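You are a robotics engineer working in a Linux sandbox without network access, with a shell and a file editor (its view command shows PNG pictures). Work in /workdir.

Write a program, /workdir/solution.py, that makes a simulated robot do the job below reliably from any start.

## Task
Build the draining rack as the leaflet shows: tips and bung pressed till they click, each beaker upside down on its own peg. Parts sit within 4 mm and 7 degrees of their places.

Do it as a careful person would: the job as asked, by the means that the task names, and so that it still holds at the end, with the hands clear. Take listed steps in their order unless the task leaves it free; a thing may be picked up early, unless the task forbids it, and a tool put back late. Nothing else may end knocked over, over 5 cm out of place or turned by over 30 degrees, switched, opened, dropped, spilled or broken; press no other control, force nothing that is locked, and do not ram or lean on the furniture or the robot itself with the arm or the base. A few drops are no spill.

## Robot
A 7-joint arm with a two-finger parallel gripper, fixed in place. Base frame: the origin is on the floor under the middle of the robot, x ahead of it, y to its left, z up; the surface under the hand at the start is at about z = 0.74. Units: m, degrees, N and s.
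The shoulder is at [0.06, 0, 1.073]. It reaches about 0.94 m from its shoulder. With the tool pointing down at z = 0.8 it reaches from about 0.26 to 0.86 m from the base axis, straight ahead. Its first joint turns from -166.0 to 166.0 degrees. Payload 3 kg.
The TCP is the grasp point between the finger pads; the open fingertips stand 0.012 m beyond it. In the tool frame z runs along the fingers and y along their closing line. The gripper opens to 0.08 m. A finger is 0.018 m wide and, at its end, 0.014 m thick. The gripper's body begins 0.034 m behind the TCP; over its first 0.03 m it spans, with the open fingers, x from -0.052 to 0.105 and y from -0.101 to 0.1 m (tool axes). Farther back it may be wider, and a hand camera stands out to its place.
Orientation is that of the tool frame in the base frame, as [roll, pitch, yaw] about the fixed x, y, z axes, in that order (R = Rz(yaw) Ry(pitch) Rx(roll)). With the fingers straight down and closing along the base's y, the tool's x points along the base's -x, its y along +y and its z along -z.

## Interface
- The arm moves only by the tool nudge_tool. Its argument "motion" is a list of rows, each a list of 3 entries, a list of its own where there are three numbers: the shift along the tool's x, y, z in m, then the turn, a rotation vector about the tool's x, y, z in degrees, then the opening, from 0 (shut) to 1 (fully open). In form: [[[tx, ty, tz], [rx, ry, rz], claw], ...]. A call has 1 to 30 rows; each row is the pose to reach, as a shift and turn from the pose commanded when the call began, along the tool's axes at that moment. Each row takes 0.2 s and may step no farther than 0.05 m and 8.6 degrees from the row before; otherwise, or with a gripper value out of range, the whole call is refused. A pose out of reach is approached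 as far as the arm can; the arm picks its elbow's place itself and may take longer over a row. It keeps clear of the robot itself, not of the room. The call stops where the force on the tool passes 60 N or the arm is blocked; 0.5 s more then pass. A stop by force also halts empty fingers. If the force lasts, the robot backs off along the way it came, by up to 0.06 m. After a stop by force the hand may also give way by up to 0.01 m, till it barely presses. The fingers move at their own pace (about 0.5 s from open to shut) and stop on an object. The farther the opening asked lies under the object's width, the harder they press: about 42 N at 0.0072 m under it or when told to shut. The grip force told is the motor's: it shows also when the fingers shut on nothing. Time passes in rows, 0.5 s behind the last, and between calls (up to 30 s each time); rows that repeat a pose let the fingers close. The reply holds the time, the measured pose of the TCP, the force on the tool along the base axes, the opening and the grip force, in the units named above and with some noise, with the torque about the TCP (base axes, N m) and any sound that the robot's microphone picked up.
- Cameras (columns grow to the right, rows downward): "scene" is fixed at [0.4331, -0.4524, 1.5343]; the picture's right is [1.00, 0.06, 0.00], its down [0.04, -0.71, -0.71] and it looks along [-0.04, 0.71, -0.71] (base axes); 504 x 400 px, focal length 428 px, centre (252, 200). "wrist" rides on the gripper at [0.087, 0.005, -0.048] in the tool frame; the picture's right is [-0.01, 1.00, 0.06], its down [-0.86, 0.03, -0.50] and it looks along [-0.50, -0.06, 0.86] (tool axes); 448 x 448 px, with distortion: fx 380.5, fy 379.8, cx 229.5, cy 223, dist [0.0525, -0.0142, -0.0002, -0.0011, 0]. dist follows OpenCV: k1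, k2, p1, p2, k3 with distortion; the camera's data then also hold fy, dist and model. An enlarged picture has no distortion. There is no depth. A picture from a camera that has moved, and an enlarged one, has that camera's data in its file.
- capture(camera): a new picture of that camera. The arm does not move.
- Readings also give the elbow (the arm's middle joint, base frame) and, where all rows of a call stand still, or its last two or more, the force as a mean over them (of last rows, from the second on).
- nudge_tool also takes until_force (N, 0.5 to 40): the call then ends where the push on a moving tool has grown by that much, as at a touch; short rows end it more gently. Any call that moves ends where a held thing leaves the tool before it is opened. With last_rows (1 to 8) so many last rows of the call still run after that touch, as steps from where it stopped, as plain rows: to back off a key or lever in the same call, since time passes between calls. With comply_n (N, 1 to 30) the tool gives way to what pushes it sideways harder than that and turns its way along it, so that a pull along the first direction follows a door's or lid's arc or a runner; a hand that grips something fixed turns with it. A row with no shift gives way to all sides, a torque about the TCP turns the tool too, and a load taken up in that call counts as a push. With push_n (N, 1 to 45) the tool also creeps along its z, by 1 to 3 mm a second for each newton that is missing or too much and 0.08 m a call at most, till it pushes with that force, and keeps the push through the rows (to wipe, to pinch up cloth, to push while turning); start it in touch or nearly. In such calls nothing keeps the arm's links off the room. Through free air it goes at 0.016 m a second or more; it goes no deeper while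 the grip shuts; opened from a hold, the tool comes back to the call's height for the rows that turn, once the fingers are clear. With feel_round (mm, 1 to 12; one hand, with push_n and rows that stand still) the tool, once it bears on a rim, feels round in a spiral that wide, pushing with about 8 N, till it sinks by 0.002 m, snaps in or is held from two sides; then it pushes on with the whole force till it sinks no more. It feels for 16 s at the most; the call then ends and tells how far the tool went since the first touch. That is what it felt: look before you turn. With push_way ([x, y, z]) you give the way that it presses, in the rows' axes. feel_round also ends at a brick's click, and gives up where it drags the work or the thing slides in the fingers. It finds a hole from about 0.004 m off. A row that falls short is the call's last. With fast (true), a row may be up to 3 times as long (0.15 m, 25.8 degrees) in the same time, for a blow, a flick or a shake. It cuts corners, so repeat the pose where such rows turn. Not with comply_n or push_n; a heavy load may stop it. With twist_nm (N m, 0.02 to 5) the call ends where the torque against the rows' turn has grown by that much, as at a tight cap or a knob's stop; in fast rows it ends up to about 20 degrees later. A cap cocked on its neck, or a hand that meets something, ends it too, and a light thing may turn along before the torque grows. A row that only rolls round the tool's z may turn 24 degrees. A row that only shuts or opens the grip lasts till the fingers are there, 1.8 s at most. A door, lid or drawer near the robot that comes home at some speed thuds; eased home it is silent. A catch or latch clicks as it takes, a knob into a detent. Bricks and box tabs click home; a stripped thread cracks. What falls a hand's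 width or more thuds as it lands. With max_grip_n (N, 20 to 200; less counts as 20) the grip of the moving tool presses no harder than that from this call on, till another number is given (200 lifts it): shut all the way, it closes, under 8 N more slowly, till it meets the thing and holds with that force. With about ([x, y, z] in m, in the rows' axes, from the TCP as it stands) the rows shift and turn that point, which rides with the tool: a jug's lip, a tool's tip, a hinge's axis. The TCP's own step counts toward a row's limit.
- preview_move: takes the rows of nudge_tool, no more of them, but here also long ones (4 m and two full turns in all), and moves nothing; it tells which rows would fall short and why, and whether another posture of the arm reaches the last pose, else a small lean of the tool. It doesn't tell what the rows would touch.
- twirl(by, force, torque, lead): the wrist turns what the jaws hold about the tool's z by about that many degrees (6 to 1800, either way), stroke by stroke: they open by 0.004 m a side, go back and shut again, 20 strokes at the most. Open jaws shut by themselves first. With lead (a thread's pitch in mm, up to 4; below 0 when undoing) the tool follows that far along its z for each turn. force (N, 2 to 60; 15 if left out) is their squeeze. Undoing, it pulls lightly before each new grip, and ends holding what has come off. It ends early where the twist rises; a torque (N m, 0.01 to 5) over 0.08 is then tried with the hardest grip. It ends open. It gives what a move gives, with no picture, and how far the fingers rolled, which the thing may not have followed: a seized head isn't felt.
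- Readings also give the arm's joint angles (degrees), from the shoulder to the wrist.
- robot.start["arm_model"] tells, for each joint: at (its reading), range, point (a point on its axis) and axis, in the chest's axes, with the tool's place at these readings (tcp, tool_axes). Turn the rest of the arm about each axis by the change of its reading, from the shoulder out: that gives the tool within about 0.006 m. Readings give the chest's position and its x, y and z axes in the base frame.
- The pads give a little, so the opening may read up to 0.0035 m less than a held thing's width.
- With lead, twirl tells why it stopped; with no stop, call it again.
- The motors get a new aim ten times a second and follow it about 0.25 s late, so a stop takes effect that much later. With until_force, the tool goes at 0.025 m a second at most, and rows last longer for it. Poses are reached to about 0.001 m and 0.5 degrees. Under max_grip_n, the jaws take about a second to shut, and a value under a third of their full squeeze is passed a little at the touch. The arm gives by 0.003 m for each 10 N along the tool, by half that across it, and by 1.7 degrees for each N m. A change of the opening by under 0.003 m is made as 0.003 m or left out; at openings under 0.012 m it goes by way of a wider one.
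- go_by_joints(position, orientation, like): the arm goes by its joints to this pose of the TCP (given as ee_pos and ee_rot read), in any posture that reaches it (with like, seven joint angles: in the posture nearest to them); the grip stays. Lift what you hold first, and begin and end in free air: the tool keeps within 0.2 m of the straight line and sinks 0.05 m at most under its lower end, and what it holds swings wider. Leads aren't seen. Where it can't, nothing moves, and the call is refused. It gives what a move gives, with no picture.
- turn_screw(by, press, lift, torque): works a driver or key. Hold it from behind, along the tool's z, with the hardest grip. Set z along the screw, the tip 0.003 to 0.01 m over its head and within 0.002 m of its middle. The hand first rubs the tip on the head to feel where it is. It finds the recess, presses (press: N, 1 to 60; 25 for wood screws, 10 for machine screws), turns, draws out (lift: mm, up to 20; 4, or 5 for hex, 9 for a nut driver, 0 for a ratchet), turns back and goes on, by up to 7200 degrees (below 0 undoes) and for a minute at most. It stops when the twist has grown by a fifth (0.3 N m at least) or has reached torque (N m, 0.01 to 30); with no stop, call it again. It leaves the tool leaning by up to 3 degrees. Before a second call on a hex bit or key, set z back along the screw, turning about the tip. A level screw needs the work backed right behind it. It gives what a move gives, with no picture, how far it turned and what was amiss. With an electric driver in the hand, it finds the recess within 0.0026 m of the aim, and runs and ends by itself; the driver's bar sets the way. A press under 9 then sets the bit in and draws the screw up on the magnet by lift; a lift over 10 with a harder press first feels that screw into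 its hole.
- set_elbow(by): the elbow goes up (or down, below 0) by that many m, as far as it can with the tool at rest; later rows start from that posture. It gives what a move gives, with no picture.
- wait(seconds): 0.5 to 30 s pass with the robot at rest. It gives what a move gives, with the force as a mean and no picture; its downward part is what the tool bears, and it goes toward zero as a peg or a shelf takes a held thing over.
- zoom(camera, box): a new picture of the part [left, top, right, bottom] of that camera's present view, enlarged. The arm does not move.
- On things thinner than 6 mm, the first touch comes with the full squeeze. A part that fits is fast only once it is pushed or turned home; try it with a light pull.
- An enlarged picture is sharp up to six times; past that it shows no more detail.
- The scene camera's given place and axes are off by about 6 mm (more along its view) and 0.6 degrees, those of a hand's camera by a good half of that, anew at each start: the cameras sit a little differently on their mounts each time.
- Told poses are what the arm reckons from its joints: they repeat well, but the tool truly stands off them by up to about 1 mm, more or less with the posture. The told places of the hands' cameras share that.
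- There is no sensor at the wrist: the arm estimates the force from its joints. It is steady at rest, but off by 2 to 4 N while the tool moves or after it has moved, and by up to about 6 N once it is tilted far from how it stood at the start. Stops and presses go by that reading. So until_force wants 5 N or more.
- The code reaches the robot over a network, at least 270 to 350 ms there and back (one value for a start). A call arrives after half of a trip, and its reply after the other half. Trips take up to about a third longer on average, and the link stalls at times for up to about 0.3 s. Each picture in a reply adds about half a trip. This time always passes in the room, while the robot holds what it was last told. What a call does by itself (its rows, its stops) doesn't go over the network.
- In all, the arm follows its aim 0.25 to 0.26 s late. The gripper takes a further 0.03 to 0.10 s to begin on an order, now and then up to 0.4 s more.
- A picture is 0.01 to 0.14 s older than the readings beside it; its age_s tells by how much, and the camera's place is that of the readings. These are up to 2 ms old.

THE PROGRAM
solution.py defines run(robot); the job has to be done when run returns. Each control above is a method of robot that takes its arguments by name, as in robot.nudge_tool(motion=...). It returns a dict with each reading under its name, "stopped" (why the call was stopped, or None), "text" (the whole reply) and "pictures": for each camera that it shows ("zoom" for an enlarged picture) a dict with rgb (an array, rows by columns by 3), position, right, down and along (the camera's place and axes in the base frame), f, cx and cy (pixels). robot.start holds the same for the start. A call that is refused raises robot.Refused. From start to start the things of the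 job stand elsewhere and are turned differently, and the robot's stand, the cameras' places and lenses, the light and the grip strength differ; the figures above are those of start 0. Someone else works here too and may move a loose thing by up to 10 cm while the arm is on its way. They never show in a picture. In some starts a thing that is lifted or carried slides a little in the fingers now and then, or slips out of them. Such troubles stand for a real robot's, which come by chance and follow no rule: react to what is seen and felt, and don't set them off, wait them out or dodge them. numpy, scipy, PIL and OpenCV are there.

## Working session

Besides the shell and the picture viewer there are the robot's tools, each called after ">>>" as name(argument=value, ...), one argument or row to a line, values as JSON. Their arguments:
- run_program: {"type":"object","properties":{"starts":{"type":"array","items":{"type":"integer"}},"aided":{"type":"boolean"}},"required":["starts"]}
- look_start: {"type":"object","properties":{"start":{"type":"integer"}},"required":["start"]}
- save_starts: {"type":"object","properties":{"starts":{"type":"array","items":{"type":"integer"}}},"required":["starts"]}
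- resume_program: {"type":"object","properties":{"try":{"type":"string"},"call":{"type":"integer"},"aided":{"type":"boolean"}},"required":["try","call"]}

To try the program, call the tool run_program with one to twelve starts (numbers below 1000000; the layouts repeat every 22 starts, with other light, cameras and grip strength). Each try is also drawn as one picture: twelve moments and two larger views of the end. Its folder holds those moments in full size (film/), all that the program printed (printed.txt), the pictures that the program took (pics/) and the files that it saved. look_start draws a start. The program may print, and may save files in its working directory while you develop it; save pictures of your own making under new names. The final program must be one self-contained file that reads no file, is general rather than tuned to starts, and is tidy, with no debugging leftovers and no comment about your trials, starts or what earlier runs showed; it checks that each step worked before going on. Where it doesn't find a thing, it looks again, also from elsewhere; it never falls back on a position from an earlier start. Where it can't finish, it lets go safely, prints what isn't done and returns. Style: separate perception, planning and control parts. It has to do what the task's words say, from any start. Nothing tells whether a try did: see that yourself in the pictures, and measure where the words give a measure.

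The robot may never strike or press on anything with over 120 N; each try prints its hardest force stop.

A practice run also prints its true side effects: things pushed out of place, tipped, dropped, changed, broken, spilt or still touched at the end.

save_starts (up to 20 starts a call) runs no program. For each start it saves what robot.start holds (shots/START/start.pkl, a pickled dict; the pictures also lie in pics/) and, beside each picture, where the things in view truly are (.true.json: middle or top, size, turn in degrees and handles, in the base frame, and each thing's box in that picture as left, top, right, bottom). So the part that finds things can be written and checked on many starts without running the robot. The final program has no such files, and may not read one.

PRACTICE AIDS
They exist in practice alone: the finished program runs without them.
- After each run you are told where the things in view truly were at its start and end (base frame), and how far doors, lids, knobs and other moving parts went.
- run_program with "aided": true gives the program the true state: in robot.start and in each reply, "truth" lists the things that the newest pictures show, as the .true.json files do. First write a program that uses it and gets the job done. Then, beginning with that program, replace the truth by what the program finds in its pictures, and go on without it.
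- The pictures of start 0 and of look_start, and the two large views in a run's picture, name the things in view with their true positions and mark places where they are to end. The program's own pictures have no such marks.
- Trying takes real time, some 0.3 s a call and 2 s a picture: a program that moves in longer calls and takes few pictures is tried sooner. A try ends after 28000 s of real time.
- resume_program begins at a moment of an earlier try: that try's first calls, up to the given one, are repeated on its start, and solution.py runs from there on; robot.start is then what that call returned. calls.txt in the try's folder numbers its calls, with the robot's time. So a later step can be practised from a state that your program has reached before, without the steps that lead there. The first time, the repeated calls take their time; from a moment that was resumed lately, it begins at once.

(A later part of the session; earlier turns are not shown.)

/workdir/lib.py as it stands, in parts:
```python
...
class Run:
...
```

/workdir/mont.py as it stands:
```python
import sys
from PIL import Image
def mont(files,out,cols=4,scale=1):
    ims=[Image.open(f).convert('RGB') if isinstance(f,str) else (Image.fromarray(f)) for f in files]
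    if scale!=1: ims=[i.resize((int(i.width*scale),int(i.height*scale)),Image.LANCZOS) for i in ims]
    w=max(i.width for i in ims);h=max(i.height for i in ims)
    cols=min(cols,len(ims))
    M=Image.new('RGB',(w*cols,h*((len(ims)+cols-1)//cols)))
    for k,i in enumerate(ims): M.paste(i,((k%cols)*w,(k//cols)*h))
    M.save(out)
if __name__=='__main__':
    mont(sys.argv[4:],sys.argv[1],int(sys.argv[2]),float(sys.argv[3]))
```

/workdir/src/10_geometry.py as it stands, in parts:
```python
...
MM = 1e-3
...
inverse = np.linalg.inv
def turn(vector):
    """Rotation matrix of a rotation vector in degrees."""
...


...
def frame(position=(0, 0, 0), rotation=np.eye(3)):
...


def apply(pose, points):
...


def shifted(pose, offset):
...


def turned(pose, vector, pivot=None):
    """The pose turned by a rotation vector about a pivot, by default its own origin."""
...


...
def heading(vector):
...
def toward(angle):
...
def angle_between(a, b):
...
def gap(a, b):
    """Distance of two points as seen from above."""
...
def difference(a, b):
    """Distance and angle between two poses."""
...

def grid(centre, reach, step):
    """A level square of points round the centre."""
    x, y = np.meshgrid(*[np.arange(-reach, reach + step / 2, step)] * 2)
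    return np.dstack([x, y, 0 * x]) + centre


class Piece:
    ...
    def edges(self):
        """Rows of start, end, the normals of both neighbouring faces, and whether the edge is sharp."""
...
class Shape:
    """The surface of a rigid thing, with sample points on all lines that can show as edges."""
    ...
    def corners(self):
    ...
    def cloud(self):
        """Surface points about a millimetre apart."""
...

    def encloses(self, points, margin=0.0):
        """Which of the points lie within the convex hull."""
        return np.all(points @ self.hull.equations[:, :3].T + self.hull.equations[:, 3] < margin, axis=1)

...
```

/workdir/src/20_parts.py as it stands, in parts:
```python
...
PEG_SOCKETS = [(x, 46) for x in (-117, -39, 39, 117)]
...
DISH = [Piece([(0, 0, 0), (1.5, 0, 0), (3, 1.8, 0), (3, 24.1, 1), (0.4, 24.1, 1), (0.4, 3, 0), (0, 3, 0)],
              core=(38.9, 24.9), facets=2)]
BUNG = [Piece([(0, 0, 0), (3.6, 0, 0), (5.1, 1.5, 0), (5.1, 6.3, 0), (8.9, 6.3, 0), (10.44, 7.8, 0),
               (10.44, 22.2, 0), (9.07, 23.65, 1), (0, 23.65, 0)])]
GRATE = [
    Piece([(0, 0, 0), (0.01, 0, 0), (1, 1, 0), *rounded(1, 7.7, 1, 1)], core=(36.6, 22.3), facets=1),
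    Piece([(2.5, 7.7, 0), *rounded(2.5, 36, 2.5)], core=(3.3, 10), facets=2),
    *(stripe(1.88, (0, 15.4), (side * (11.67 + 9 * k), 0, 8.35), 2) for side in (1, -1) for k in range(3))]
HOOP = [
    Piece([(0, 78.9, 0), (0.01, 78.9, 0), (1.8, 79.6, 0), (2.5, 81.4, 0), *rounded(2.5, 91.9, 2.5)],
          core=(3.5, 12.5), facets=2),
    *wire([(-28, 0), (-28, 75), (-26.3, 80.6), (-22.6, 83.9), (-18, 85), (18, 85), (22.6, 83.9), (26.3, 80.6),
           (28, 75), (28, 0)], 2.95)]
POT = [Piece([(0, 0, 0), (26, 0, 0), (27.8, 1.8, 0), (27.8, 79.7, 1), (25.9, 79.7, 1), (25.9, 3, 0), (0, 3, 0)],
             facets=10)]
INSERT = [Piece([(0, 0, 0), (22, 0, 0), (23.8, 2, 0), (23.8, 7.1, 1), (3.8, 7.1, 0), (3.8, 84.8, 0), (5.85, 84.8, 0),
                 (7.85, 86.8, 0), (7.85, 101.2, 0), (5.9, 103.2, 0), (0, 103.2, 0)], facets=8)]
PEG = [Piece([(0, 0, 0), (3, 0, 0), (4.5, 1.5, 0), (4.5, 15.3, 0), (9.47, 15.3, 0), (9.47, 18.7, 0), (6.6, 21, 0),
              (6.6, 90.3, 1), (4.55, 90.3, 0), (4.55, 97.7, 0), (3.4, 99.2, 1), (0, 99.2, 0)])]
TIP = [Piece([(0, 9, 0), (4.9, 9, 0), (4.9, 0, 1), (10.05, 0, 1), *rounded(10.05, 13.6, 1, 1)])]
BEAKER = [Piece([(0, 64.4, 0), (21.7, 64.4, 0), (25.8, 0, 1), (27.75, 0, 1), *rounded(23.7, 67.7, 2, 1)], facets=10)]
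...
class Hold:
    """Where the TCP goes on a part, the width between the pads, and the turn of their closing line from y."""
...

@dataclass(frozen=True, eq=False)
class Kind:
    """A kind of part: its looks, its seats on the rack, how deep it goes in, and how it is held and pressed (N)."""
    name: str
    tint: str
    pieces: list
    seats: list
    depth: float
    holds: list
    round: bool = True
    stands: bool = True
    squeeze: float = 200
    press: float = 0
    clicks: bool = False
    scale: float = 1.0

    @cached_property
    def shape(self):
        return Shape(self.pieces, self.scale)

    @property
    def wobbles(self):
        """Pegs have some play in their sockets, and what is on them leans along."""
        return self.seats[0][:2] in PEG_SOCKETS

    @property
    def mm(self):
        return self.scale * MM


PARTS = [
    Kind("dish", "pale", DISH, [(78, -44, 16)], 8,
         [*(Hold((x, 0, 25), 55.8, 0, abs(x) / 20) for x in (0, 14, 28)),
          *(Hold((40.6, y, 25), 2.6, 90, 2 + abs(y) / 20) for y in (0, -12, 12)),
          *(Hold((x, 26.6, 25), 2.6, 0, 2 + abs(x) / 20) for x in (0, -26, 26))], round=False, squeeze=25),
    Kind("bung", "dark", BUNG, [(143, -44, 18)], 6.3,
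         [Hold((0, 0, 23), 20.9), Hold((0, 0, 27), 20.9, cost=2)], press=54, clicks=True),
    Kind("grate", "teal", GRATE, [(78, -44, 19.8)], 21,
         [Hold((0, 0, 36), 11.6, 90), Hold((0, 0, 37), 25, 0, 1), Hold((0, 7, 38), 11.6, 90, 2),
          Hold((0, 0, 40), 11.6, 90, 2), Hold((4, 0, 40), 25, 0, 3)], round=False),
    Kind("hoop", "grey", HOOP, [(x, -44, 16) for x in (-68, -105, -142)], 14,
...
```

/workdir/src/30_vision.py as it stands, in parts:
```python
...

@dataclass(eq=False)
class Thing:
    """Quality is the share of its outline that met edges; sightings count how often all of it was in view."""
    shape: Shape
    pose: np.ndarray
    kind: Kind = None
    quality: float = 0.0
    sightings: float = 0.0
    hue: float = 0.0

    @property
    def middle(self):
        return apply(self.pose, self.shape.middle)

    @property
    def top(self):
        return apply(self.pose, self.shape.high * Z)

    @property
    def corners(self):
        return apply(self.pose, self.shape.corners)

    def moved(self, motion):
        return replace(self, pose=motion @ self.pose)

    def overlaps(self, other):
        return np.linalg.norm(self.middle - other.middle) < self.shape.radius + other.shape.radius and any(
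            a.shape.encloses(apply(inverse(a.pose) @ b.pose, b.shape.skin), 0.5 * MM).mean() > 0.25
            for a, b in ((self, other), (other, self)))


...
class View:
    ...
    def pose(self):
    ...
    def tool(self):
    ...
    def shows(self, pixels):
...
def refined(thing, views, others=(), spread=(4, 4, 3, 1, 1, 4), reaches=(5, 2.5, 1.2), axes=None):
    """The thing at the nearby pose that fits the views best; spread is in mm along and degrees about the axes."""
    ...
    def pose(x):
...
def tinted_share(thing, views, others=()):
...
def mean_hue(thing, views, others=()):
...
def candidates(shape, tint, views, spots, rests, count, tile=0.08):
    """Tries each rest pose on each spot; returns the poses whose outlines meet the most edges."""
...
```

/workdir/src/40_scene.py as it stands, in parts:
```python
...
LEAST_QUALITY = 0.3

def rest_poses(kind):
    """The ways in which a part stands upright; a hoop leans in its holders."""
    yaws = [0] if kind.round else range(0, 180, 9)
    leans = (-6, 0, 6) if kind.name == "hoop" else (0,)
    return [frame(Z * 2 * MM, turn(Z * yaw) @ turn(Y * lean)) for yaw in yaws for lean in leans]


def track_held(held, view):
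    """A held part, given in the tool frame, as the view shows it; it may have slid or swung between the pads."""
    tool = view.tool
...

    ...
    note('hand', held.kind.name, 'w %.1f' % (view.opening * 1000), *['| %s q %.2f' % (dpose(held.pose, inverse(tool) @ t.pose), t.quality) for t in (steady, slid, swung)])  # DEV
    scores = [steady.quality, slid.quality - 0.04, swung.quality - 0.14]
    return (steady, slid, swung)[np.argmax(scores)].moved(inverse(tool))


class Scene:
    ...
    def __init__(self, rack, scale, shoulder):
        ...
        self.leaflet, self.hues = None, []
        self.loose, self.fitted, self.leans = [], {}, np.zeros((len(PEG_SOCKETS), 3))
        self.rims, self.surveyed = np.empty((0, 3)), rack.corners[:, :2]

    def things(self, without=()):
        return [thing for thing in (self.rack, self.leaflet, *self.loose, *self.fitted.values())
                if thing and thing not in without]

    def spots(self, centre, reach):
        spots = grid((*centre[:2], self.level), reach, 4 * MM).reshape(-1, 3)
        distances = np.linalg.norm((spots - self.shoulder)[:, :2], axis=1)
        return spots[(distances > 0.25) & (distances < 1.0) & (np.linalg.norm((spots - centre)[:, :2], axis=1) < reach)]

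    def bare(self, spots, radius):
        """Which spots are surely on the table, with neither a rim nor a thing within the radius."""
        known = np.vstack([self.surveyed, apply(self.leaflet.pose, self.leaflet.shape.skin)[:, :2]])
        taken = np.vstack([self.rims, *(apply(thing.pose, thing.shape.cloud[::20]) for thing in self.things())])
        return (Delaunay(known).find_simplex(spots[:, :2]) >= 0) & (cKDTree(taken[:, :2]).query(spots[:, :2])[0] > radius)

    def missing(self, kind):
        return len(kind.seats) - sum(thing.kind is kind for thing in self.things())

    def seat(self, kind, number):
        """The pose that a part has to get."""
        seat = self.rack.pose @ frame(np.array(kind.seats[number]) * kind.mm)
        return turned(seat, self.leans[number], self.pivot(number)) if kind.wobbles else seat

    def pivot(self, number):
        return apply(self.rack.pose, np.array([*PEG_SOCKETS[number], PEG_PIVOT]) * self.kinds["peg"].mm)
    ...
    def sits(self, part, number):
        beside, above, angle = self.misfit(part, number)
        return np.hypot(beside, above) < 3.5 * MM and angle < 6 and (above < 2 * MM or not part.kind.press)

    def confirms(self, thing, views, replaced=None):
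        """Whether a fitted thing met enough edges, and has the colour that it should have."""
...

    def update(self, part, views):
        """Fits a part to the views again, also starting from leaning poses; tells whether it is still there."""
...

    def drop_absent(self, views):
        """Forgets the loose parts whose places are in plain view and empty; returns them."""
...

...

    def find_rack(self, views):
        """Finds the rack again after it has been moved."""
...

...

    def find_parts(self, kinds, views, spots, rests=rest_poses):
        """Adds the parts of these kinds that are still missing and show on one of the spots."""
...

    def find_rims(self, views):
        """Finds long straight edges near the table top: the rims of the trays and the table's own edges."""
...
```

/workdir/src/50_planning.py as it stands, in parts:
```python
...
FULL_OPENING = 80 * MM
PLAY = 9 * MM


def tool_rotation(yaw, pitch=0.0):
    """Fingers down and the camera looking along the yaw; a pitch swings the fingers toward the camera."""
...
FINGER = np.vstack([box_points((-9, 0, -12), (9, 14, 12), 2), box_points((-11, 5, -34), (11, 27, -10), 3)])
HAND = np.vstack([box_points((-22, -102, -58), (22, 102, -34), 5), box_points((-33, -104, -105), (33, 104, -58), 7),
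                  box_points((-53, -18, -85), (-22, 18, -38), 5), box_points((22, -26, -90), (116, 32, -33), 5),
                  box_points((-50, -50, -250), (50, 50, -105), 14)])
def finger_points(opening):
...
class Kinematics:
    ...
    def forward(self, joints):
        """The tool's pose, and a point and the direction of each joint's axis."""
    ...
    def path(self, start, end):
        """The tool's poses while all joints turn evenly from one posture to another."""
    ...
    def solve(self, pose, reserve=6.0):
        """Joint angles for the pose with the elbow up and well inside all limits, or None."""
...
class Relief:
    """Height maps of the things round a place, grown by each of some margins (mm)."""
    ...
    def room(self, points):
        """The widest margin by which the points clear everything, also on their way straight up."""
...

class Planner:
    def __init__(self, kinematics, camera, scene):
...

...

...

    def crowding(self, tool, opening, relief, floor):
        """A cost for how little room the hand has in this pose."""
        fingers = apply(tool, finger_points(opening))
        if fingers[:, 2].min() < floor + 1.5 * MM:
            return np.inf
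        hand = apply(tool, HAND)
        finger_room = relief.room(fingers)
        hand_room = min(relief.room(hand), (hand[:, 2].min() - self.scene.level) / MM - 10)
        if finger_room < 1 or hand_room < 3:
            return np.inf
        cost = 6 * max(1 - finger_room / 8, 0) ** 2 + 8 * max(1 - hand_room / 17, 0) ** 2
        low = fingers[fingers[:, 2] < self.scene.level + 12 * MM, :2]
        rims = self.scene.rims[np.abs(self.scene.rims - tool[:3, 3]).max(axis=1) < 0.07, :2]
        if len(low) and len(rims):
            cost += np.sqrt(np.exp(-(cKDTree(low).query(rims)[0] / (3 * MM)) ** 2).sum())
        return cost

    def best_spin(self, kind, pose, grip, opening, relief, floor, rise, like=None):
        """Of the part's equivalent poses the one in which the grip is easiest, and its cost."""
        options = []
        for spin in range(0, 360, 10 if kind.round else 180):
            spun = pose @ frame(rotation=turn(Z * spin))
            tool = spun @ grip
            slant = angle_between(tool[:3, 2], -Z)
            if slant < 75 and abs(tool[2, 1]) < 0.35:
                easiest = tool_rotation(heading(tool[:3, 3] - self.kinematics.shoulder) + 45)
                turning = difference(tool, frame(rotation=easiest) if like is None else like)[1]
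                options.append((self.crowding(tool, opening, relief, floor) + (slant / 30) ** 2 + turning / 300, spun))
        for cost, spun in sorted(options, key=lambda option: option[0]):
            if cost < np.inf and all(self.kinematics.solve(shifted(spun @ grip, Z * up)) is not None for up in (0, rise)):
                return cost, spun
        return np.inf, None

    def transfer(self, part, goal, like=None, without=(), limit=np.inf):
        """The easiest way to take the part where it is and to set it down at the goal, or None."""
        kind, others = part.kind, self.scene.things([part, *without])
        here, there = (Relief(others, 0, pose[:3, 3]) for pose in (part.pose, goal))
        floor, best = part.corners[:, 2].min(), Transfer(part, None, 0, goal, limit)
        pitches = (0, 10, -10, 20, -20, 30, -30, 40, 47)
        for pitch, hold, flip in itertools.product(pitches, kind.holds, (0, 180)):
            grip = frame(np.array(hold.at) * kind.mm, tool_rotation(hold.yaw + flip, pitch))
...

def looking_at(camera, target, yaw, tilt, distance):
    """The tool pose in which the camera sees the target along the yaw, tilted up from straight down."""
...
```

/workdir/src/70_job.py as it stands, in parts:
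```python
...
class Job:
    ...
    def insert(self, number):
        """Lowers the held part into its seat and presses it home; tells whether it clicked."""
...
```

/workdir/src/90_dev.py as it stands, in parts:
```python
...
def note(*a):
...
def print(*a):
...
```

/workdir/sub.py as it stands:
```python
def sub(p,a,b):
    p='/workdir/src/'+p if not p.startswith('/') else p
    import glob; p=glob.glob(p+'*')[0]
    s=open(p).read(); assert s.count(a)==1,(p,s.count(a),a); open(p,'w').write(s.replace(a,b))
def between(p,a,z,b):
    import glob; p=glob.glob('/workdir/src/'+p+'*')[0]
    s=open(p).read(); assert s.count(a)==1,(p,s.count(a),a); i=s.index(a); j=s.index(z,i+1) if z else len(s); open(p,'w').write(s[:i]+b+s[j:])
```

View /tmp/s.png

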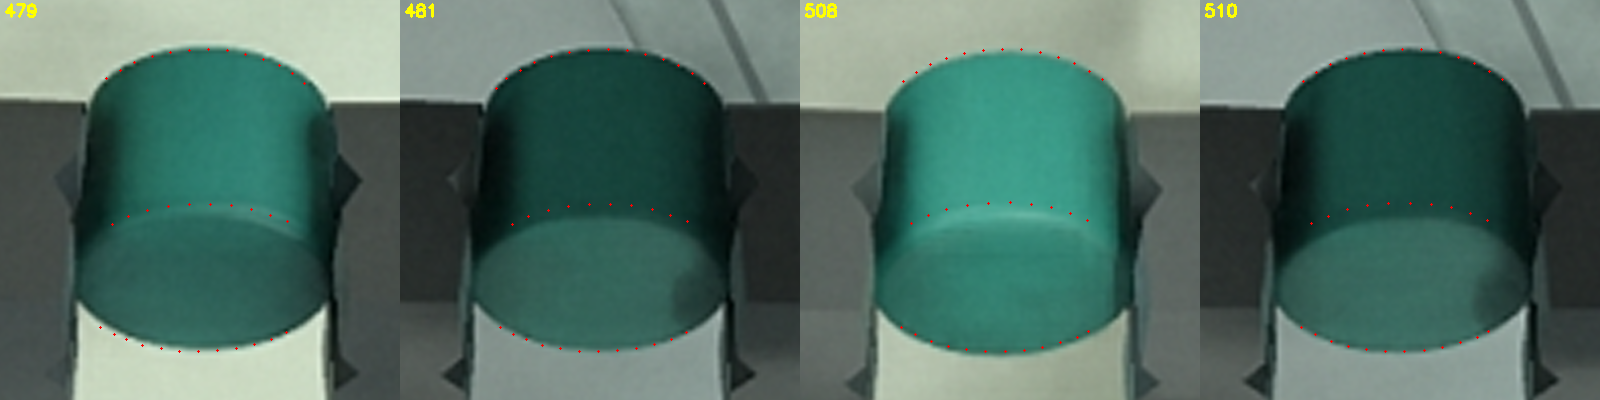

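```bash
cd /workdir && cp -r src src_013 && cat > /tmp/e1.py <<'EOF'
import sys; sys.path.insert(0,'/workdir')
from sub import *
between('20','@dataclass(frozen=True, eq=False)\nclass Kind',None,'''@dataclass(frozen=True, eq=False)
class Kind:
    """A kind of part: its looks, its seats on the rack, how deep it goes into them, and how it is handled.

    Holds are for the upright part. Falls are its turns about x and y when it has fallen over, pinches are
    where it can be gripped then, and rights is the tilt from which it stands up by itself.
    """
    name: str
    tint: str
    pieces: list
    seats: list
    depth: float
    holds: list
    falls: list
    pinches: list
    rights: float = 0
    round: bool = True
    squeeze: float = 200
    pressed: bool = False
    clicks: bool = False
    scale: float = 1.0

    @cached_property
    def shape(self):
        return Shape(self.pieces, self.scale)

    @property
    def stands(self):
        return self.rights > 0

    @property
    def wobbles(self):
        """Pegs have some play in their sockets, and what is on them leans along."""
        return self.seats[0][:2] in PEG_SOCKETS

    @property
    def mm(self):
        return self.scale * MM


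PARTS = [
    Kind("dish", "pale", DISH, [(78, -44, 16)], depth=8, round=False, squeeze=25,
         holds=[*(Hold((x, 0, 25), 55.8, 0, abs(x) / 20) for x in (0, 14, 28)),
                *(Hold((40.6, y, 25), 2.6, 90, 2 + abs(y) / 20) for y in (0, -12, 12)),
                *(Hold((x, 26.6, 25), 2.6, 0, 2 + abs(x) / 20) for x in (0, -26, 26))],
         falls=[(0, 90), (90, 0), (0, 180)], pinches=[Hold((30, 0, 12), 55.8)], rights=40),
    Kind("bung", "dark", BUNG, [(143, -44, 18)], depth=6.3, pressed=True, clicks=True,
         holds=[Hold((0, 0, 23), 20.9), Hold((0, 0, 27), 20.9, cost=2)],
         falls=[(0, 90), (0, 180)], pinches=[Hold((0, 0, z), 20.9) for z in (12, 16, 20)], rights=8),
    Kind("grate", "teal", GRATE, [(78, -44, 19.8)], depth=21, round=False,
         holds=[Hold((0, 0, 36), 11.6, 90), Hold((0, 0, 37), 25, 0, 1), Hold((0, 7, 38), 11.6, 90, 2),
                Hold((0, 0, 40), 11.6, 90, 2), Hold((4, 0, 40), 25, 0, 3)],
         falls=[(111, 0), (0, 138)], pinches=[Hold((26, 0, 4), 46.6), Hold((0, 4, 28), 11.6, 90)], rights=52),
    Kind("hoop", "grey", HOOP, [(x, -44, 16) for x in (-68, -105, -142)], depth=14, round=False, pressed=True,
         holds=[Hold((0, 0, 86), 12, 90), Hold((0, 0, 92), 12, 90, 1)],
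         falls=[(0, 88)], pinches=[Hold((0, 0, 68), 61.9)]),
    Kind("pot", "grey", POT, [(-12, -44, 16.5)], depth=14, squeeze=25,
         holds=[Hold((0, 0, 72), 55.6), Hold((0, 0, 78), 55.6, cost=1), Hold((5, 0, 74), 55.6, cost=4)],
         falls=[(0, 90), (0, 180)], pinches=[Hold((0, 0, z), 55.6) for z in (12, 68)], rights=16),
    Kind("insert", "teal", INSERT, [(-12, -44, 20.8)], depth=77,
         holds=[Hold((0, 0, 96), 15.7), Hold((0, 0, 101), 15.7, cost=1)],
         falls=[(0, 99.6)], pinches=[Hold((0, 0, 94), 15.7)], rights=20),
    Kind("peg", "pale", PEG, [(*at, 17.2) for at in PEG_SOCKETS], depth=15.3, pressed=True,
         holds=[Hold((0, 0, 83), 13.2), Hold((0, 0, 90), 13.2, cost=1)],
         falls=[(0, 92.3)], pinches=[Hold((0, 0, 82), 13.2), Hold((0, 0, 62), 13.2)]),
    Kind("tip", "teal", TIP, [(*at, 108) for at in PEG_SOCKETS], depth=9, pressed=True, clicks=True,
         holds=[Hold((0, 0, 15), 20.1), Hold((0, 0, 17.5), 20.1, cost=1), Hold((0, 0, 20), 20.1, cost=3)],
         falls=[(0, 90), (0, 180)], pinches=[Hold((0, 0, z), 20.1) for z in (4, 9)], rights=36),
    Kind("beaker", "vivid", BEAKER, [(*at, 57.2) for at in PEG_SOCKETS], depth=64.4, squeeze=20,
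         holds=[Hold((0, 0, 58), 50), Hold((0, 0, 66), 49, cost=1), Hold((5, 0, 64), 49, cost=4)],
         falls=[(0, 93.5), (0, 180)], pinches=[Hold((0, 0, 54), 49.5), Hold((0, 0, 12), 54.5)], rights=16)]
''')
sub('10','''def grid(centre, reach, step):''','''def gaps(points, point):
    return np.linalg.norm((np.asarray(points) - point)[..., :2], axis=-1)


def grid(centre, reach, step):''')
sub('10','''    def encloses(self''','''    def resting(self, rotation):
        """The pose with this rotation that has the middle over the origin and the lowest point level with it."""
        x, y, _ = rotation @ self.middle
        return frame((-x, -y, -(self.corners @ rotation[2]).min()), rotation)

    def encloses(self''')
sub('30','''    def moved(self, motion):''','''    @property
    def tilt(self):
        return angle_between(self.pose[:3, 2], Z)

    @property
    def fallen(self):
        return self.tilt > 35

    @property
    def evidence(self):
        """Compares poses of one thing, in favour of the one that accounts for more edges."""
        return self.quality * np.sqrt(self.sightings)

    def moved(self, motion):''')

between('40','def rest_poses','def track_held','''def rest_poses(kind, fall=(0, 0)):
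    """The poses of a part on a tray or the table, at all headings; an upright hoop leans in its holders."""
    lying = max(fall) % 180 > 0
    step = np.clip(0.35 / kind.shape.radius, 6, 20) if lying else 180 if kind.round else 9
    leans = (-6, 0, 6) if kind.name == "hoop" and not lying else (0,)
    return [shifted(kind.shape.resting(turn(Z * yaw) @ turn(Y * lean + (*fall, 0))), Z * 2 * MM)
            for yaw in np.arange(0, 360 if lying else 180, step) for lean in leans]


''')
sub('40','''    scores = [steady.quality, slid.quality - 0.04, swung.quality - 0.14]
''','''    scores = [steady.quality if steady.sightings > 0.08 else 1,
              slid.quality - (0.04 if difference(steady.pose, slid.pose)[0] > 2.5 * MM else 0.15),
              swung.quality - (0.14 if difference(steady.pose, swung.pose)[1] > 5 else 0.27)]
''')
between('40','        self.loose, self.fitted, self.leans =','    def things(','''        self.loose, self.fitted, self.leans = [], {}, np.zeros((len(PEG_SOCKETS), 3))
        self.first_views, self.first_parts, self.phantoms = [], [], []
        self.rims = self.bumps = np.empty((0, 3))

''')
between('40','    def spots(','    def seat(','''    def spots(self, centre, reach):
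        spots = grid((*centre[:2], self.level), reach, 4 * MM).reshape(-1, 3)
        distances = gaps(spots, self.shoulder)
        return spots[(distances > 0.25) & (distances < 1.0) & (gaps(spots, centre) < reach)]

    def bare(self, spots, radius, without=()):
        """Which spots are surely on the table, with neither a bump nor a thing within the radius."""
        table = Delaunay(np.vstack([thing.corners[:, :2] for thing in (self.rack, self.leaflet, *self.first_parts)]))
        taken = np.vstack([self.bumps, *(apply(thing.pose, thing.shape.cloud[::20]) for thing in self.things(without))])
        return (table.find_simplex(spots[:, :2]) >= 0) & (cKDTree(taken[:, :2]).query(spots[:, :2])[0] > radius)

    def missing(self):
        """The kinds of which not all parts are known."""
        return [kind for kind in self.kinds.values()
                if sum(thing.kind is kind for thing in self.things()) < len(kind.seats)]

    def open_seats(self, kind):
        return [number for number in range(len(kind.seats)) if (kind.name, number) not in self.fitted]

''')
sub('40','or not part.kind.press)','or not part.kind.pressed)')
between('40','    def update(','    def drop_absent','''    def refit(self, part, views):
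        """The best fit of a part near its pose; tall parts are also tried leaning."""
        leans = [0 * X] + [7 * toward(angle) for angle in range(0, 360, 60) if part.shape.high[2] > 0.05]
        fits = [refined(replace(part, pose=turned(part.pose, lean)), views, self.things([part]), (3, 3, 2, 3, 3, 4))
                for lean in leans]
        return max(fits, key=lambda thing: thing.quality + 0.02 * (thing is fits[0]))

    def update(self, part, views):
        """Fits a part to the views again; tells whether it is still there."""
        fresh = self.refit(part, views)
        if fresh.sightings > 0.2 and self.confirms(fresh, views, part):
            part.pose, part.quality = fresh.pose, fresh.quality
            return True
        return False

''')
sub('40','''    def find_rack(self, views):''','''    def find_rack(self, views):''')
between('40','    def find_parts(','    def find_rims','''    def score(self, part, views):
        """How well the views bear out a fitted part: by its edges, its colour, and how often it shows."""
        tinted = min(tinted_share(part, views, self.things()) / 0.7, 1)
        return part.quality * tinted * min(part.sightings / min(len(views) / 3, 2), 1)

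    def is_phantom(self, part):
        """Whether the fingers found nothing there, or the same edges showed while the part was elsewhere."""
        if any(part.kind is other.kind and part.overlaps(other) for other in self.phantoms):
            return True
        if any(part.kind is other.kind and part.overlaps(other) for other in self.first_parts):
            return False
        before = refined(part, self.first_views, [self.rack, *self.first_parts], (2, 2, 1, 1, 1, 2), (3, 1.2))
        return before.sightings > 1 and before.quality > 0.7 * part.quality

    def guesses(self, kind, views, spots, anyhow):
        """Poses at which a part may be: upright on the spots, or anyhow, also fallen over or on the rack."""
        poses, falls = [], [(0, 0)]
        if anyhow:
            on_rack = spots[self.rack.shape.encloses(apply(inverse(self.rack.pose), spots + Z * 8 * MM))]
            spots = np.vstack([spots, on_rack + Z * 15 * MM, on_rack + Z * 25 * MM])
            poses, falls = [self.seat(kind, number) for number in self.open_seats(kind)], falls + kind.falls
        for fall in falls:
            poses += candidates(kind.shape, kind.tint, views, spots, rest_poses(kind, fall), 2 * len(kind.seats) + 6)
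        return poses

    def find_parts(self, views, spots, anyhow):
        """Adds the missing parts that the views show on the spots."""
        found = [refined(Thing(kind.shape, pose, kind), views, self.things(),
                         (4, 4, 4, 8, 8, 8) if anyhow else (4, 4, 2, 4, 4, 5), (6, 4, 2.5, 1.2))
                 for kind in self.missing() for pose in self.guesses(kind, views, spots, anyhow)]
        scores = {part: self.score(part, views) for part in found}
        self.found = list(scores.items())  # DEV
        for guess in sorted(found, key=scores.get, reverse=True):
            if scores[guess] < 0.2 or guess.kind not in self.missing() or any(map(guess.overlaps, self.things())):
                continue
            part = self.refit(guess, views)
            flipped = self.refit(replace(part, pose=turned(part.pose, 180 * part.pose[:3, 1], part.middle)), views)
            self.flips = getattr(self, 'flips', []) + [(part.kind.name, flipped.evidence / max(part.evidence, 1e-6))]  # DEV
            if flipped.evidence > part.evidence * (1 + 0.08 * np.cos(np.radians(part.tilt))):
                part = flipped
            if self.score(part, views) > LEAST_QUALITY and not self.is_phantom(part):
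                note('found', part.kind.name, part.middle * 1000, 'score %.2f>%.2f tilt %.0f flip %.2f' % (scores[guess], self.score(part, views), part.tilt, self.flips[-1][1]))  # DEV
                part.hue = mean_hue(part, views, self.things())
                self.loose.append(part)

    def remember(self, views):
        """Keeps how things stood at first, and the bumps on the table: rims and the holders of hoops and pegs."""
        self.first_views, self.first_parts = views, [replace(part) for part in self.loose]
        self.find_rims(views)
        legs = {"hoop": (-28, 28), "peg": (0,)}
        feet = [apply(part.pose, Y * y * part.kind.mm) for part in self.loose for y in legs.get(part.kind.name, ())]
        holders = [grid((x, y, self.level + 16 * MM), 6 * MM, 4 * MM).reshape(-1, 3) for x, y, _ in feet]
        self.bumps = np.vstack([self.rims + Z * 3 * MM, *holders])

''')

between('50','    def crowding(','def looking_at','''    def crowding(self, tool, opening, relief, floor):
        """A cost for how little room the hand has in this pose."""
        scene, fingers = self.scene, apply(tool, finger_points(opening))
        finger_room = relief.room(fingers)
        if finger_room < 1:
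            return np.inf
        hand = apply(tool, HAND)
        hand_room = min(relief.room(hand), (hand[:, 2].min() - min(floor, scene.level + 4 * MM)) / MM)
        low = hand[hand[:, 2] < scene.level + 22 * MM]
        if len(low) and len(scene.bumps):
            hand_room = min(hand_room, cKDTree(low).query(scene.bumps, distance_upper_bound=0.02)[0].min() / MM - 2)
        if hand_room < 3:
            return np.inf
        cost = 6 * max(1 - finger_room / 8, 0) ** 2 + 8 * max(1 - hand_room / 17, 0) ** 2
        low = fingers[fingers[:, 2] < scene.level + 12 * MM, :2]
        bumps = scene.bumps[gaps(scene.bumps, tool[:3, 3]) < 0.08, :2]
        if len(low) and len(bumps):
            cost += np.sqrt(np.exp(-(cKDTree(low).query(bumps)[0] / (3 * MM)) ** 2).sum())
        return cost

    def reaches(self, tool, rise):
        """Whether the arm gets to the pose and up from it, with its wrist well clear of everything."""
        joints = self.kinematics.solve(tool)
        if joints is None or self.kinematics.solve(shifted(tool, Z * rise)) is None:
            return False
        wrist = self.kinematics.forward(joints)[1][5, 0]
        points = np.vstack([apply(thing.pose, thing.shape.skin) for thing in self.scene.things()])
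        return min(wrist[2] - self.scene.level, np.linalg.norm(points - wrist, axis=1).min()) > WRIST_RADIUS

    def easiest(self, poses, grip, width, relief, floor, rise, like=None, limit=np.inf):
        """Of a part's poses the one in which the grip is easiest, after its cost."""
        tools, options = poses @ grip, []
        slants = np.degrees(np.arccos(np.clip(-tools[:, 2, 2], -1, 1)))
        fingertips = (tools[:, 2, :3] @ finger_points(width + PLAY).T).min(axis=1) + tools[:, 2, 3]
        for k in np.flatnonzero((slants < 78) & (np.abs(tools[:, 2, 1]) < 0.35) & (fingertips > floor + 1.5 * MM)):
            handy = frame(rotation=tool_rotation(heading(tools[k, :3, 3] - self.kinematics.shoulder) + 45))
            cost = (slants[k] / 30) ** 2 + difference(tools[k], handy if like is None else like)[1] / 300
            if cost < limit:
                options.append((cost + self.crowding(tools[k], width + PLAY, relief, floor), k))
        return next(((cost, poses[k]) for cost, k in sorted(options) if cost < limit and self.reaches(tools[k], rise)),
                    (np.inf, None))

    def transfer(self, part, goal, like=None, without=(), limit=np.inf):
        """The easiest way to take the part where it is and to bring it to the goal, or None."""
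        others = self.scene.things([part, *without])
        here, there = Relief(others + [part] * part.fallen, 0, part.middle), Relief(others, 0, goal.place)
        starts, floor, best = spins(part.kind, part.pose), part.corners[:, 2].min(), None
        for grip, width, cost in grips(part):
            if cost >= limit:
                continue
            taking, start = self.easiest(starts, grip, width, here, floor, 0.13, like, limit - cost)
            for extra, ends in goal.poses(part.kind, grip) if taking < np.inf else ():
                setting, end = self.easiest(ends, grip, width, there, goal.place[2], 0.1,
                                            limit=limit - cost - taking - extra)
                if setting < np.inf:
                    limit = cost + taking + extra + setting
                    spin = inverse(part.pose) @ start
                    best = Transfer(part, goal, spin @ grip, width, end @ inverse(spin), limit)
        return best

    def reorient(self, held, pose, width):
        """The equivalent of the pose that suits the way in which a part now sits in the hand, or None."""
        there = Relief(self.scene.things(), 0, pose[:3, 3])
        return self.easiest(spins(held.kind, pose), inverse(held.pose), width, there, self.scene.level, 0.1)[1]

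    def fingertips_on(self, part):
        """The pose in which the shut fingers stand on top of a part."""
        relief = Relief(self.scene.things([part]), 0, part.top)
        poses = [frame(part.top + Z * 12 * MM, tool_rotation(yaw)) for yaw in range(0, 360, 15)]
        return min(poses, key=lambda pose: (self.kinematics.solve(pose) is None,
                                            self.crowding(pose, 0, relief, self.scene.level)))

    def free_spots(self, part, count):
        """Flat spots where the part is in nobody's way, each after its cost."""
        scene = self.scene
        spots = scene.spots(part.middle, 0.5)[::5]
        spots = spots[scene.bare(spots, (part.shape.radius if part.fallen else part.shape.high[0]) + 12 * MM)]
        cost = gaps(spots, part.middle) + 10 * np.maximum(gaps(spots, scene.shoulder) - 0.76, 0)
        for other in scene.loose:
            if other is not part:
                wanted = 0.15 if other.shape.high[2] < part.shape.high[2] - 0.025 else 0.11
                cost += 20 * np.maximum(wanted - gaps(spots, other.middle), 0)
        if part.fallen:
            cost += sum(0.5 * ~scene.bare(spots, radius, [part]) for radius in (0.04, 0.06, 0.08, 0.11))
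        for _ in range(count):
            if np.isfinite(cost).any():
                yield cost.min(), spots[cost.argmin()] + Z * 2 * MM
                cost[gaps(spots, spots[cost.argmin()]) < 0.03] = np.inf

    def parking(self, part, tilts=(0,)):
        """A transfer of the part to a free spot, where it is let go at one of the tilts; or None."""
        best, limit = None, np.inf
        for cost, spot in self.free_spots(part, 3 if part.fallen else 6):
            plan = self.transfer(part, Spot(spot, tilts), limit=limit - 5 * cost)
            if plan:
                best, limit = plan, plan.cost + 5 * cost
        return best

    def righting(self, part):
        """A transfer that stands a fallen part up, or turns it from its head onto its side; or None."""
        if part.tilt > 150:
            return self.parking(part, (90, 102, 114) if part.kind.round else (90,))
        return self.parking(part, np.linspace(0, part.kind.rights, 4))

    def clearing(self, part, goal, cost):
        """A transfer that takes away what is most in the way of this part, if that helps much; or None."""
        near = sorted((other for other in self.scene.loose if other is not part and other.kind.stands),
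                      key=lambda other: gap(other.middle, part.middle))
        near = [other for other in near[:5] if gap(other.middle, part.middle) < 0.14]
        for count in (1,) if cost < np.inf else (1, 2, 3):
            blocker, limit = None, min(cost - 4, 6) if cost < np.inf else np.inf
            for group in itertools.combinations(near, count):
                if plan := self.transfer(part, goal, without=group, limit=limit):
                    blocker, limit = group[0], plan.cost
            if blocker:
                return self.parking(blocker)
        return None

    def detour(self, part, goal, cost):
        """What has to be moved before a part goes to its goal, which costs this much as things stand; or None."""
        if not part.fallen:
            return self.clearing(part, goal, cost) if cost > 7 else None
        plan = self.righting(part) if part.kind.stands else None
        if plan or cost < np.inf:
            return plan
        return self.parking(part, [min(map(max, part.kind.falls), key=lambda tilt: abs(tilt - part.tilt))])


''')
between('50','@dataclass\nclass Transfer','class Planner','''def spins(kind, pose):
    """The poses in which a part looks as it does in this one."""
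    first = heading(pose[2]) if kind.round and abs(pose[2, 2]) < 0.9 else 0
    return np.array([pose @ frame(rotation=turn(Z * (first + spin))) for spin in range(0, 360, 10 if kind.round else 180)])


def grips(part):
    """Yields tool poses in the part's frame, each with the width between the pads and a cost."""
    kind = part.kind
    if part.fallen:
        ways = itertools.product(range(-180, 180, 4), kind.pinches, [(0, 0, 0), (0, 6, 0.5), (5.5, 8.5, 2), (-5.5, 8.5, 2)])
    else:
        ways = itertools.product((0, 10, -10, 20, -20, 30, -30, 40, 47), kind.holds, [(0, 0, 0)])
    for pitch, hold, (pad_x, pad_z, pad_cost) in ways:
        for flip in (0, 180) if any(hold.at[:2]) else (0,):
            grip = frame(np.array(hold.at) * kind.mm, tool_rotation(hold.yaw + flip, pitch))
            cost = hold.cost + (pad_cost if part.fallen else abs(pitch) / 20)
            yield grip @ frame((-pad_x * MM, 0, -pad_z * MM)), hold.width * kind.mm, cost


@dataclass
class Seat:
    """A goal at which a part has to get one pose."""
    pose: np.ndarray

    @property
    def place(self):
        return self.pose[:3, 3]

    def poses(self, kind, grip):
        yield 0, spins(kind, self.pose)


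@dataclass
class Spot:
    """A goal on the table, where a part may head any way, tilted about the closing line; the first tilt is best."""
    place: np.ndarray
    tilts: list

    def poses(self, kind, grip):
        headings = np.array([frame(self.place, turn(Z * yaw)) for yaw in range(0, 360, 15)])
        for tilt in self.tilts:
            for sign in (1, -1) if tilt else (1,):
                yield abs(tilt - self.tilts[0]) / 8, headings @ kind.shape.resting(turn(sign * tilt * grip[:3, 1]))


@dataclass
class Transfer:
    """How to move a part to a goal: the tool's pose in the part's frame, and the part's pose at the end."""
    part: Thing
    goal: object
    grip: np.ndarray
    width: float
    end: np.ndarray
    cost: float


''')
sub('50','PLAY = 9 * MM\n','PLAY = 9 * MM\nWRIST_RADIUS = 0.11\n')
sub('30','return self.tilt > 35','return bool(self.tilt > 35)')
EOF
python3 /tmp/e1.py && python3 - <<'EOF'
import sys; sys.path.insert(0,'/workdir')
from lib import *
r=Run('013_start1'); k=r.kin
print(k.limits.T); j=k.solve(frame((0.5,0,0.85),tool_rotation(0))); t,l=k.forward(j); print(j); print(l[:,0]-t[:3,3]); print(l[:,1]); print(len(HAND),len(FINGER))
EOF
```

```text
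[[-164.  -99. -164.    6. -164.  -33. -209.]
 [ 164.   99.  164.  174.  164.  179.  119.]]
[ -0.01   7.4    0.   148.97  -0.01  23.63   0.01]
[[-0.44  0.    0.22]
 [-0.44  0.    0.22]
 [-0.4   0.    0.54]
 [-0.32  0.    0.53]
 [-0.09  0.    0.21]
 [-0.09  0.    0.21]
 [ 0.    0.    0.1 ]]
[[ 0.    0.    1.  ]
 [ 0.    1.    0.  ]
 [ 0.13 -0.    0.99]
 [ 0.    1.    0.  ]
 [ 0.4  -0.   -0.92]
 [-0.    1.   -0.  ]
 [-0.   -0.   -1.  ]]
4500 898
```

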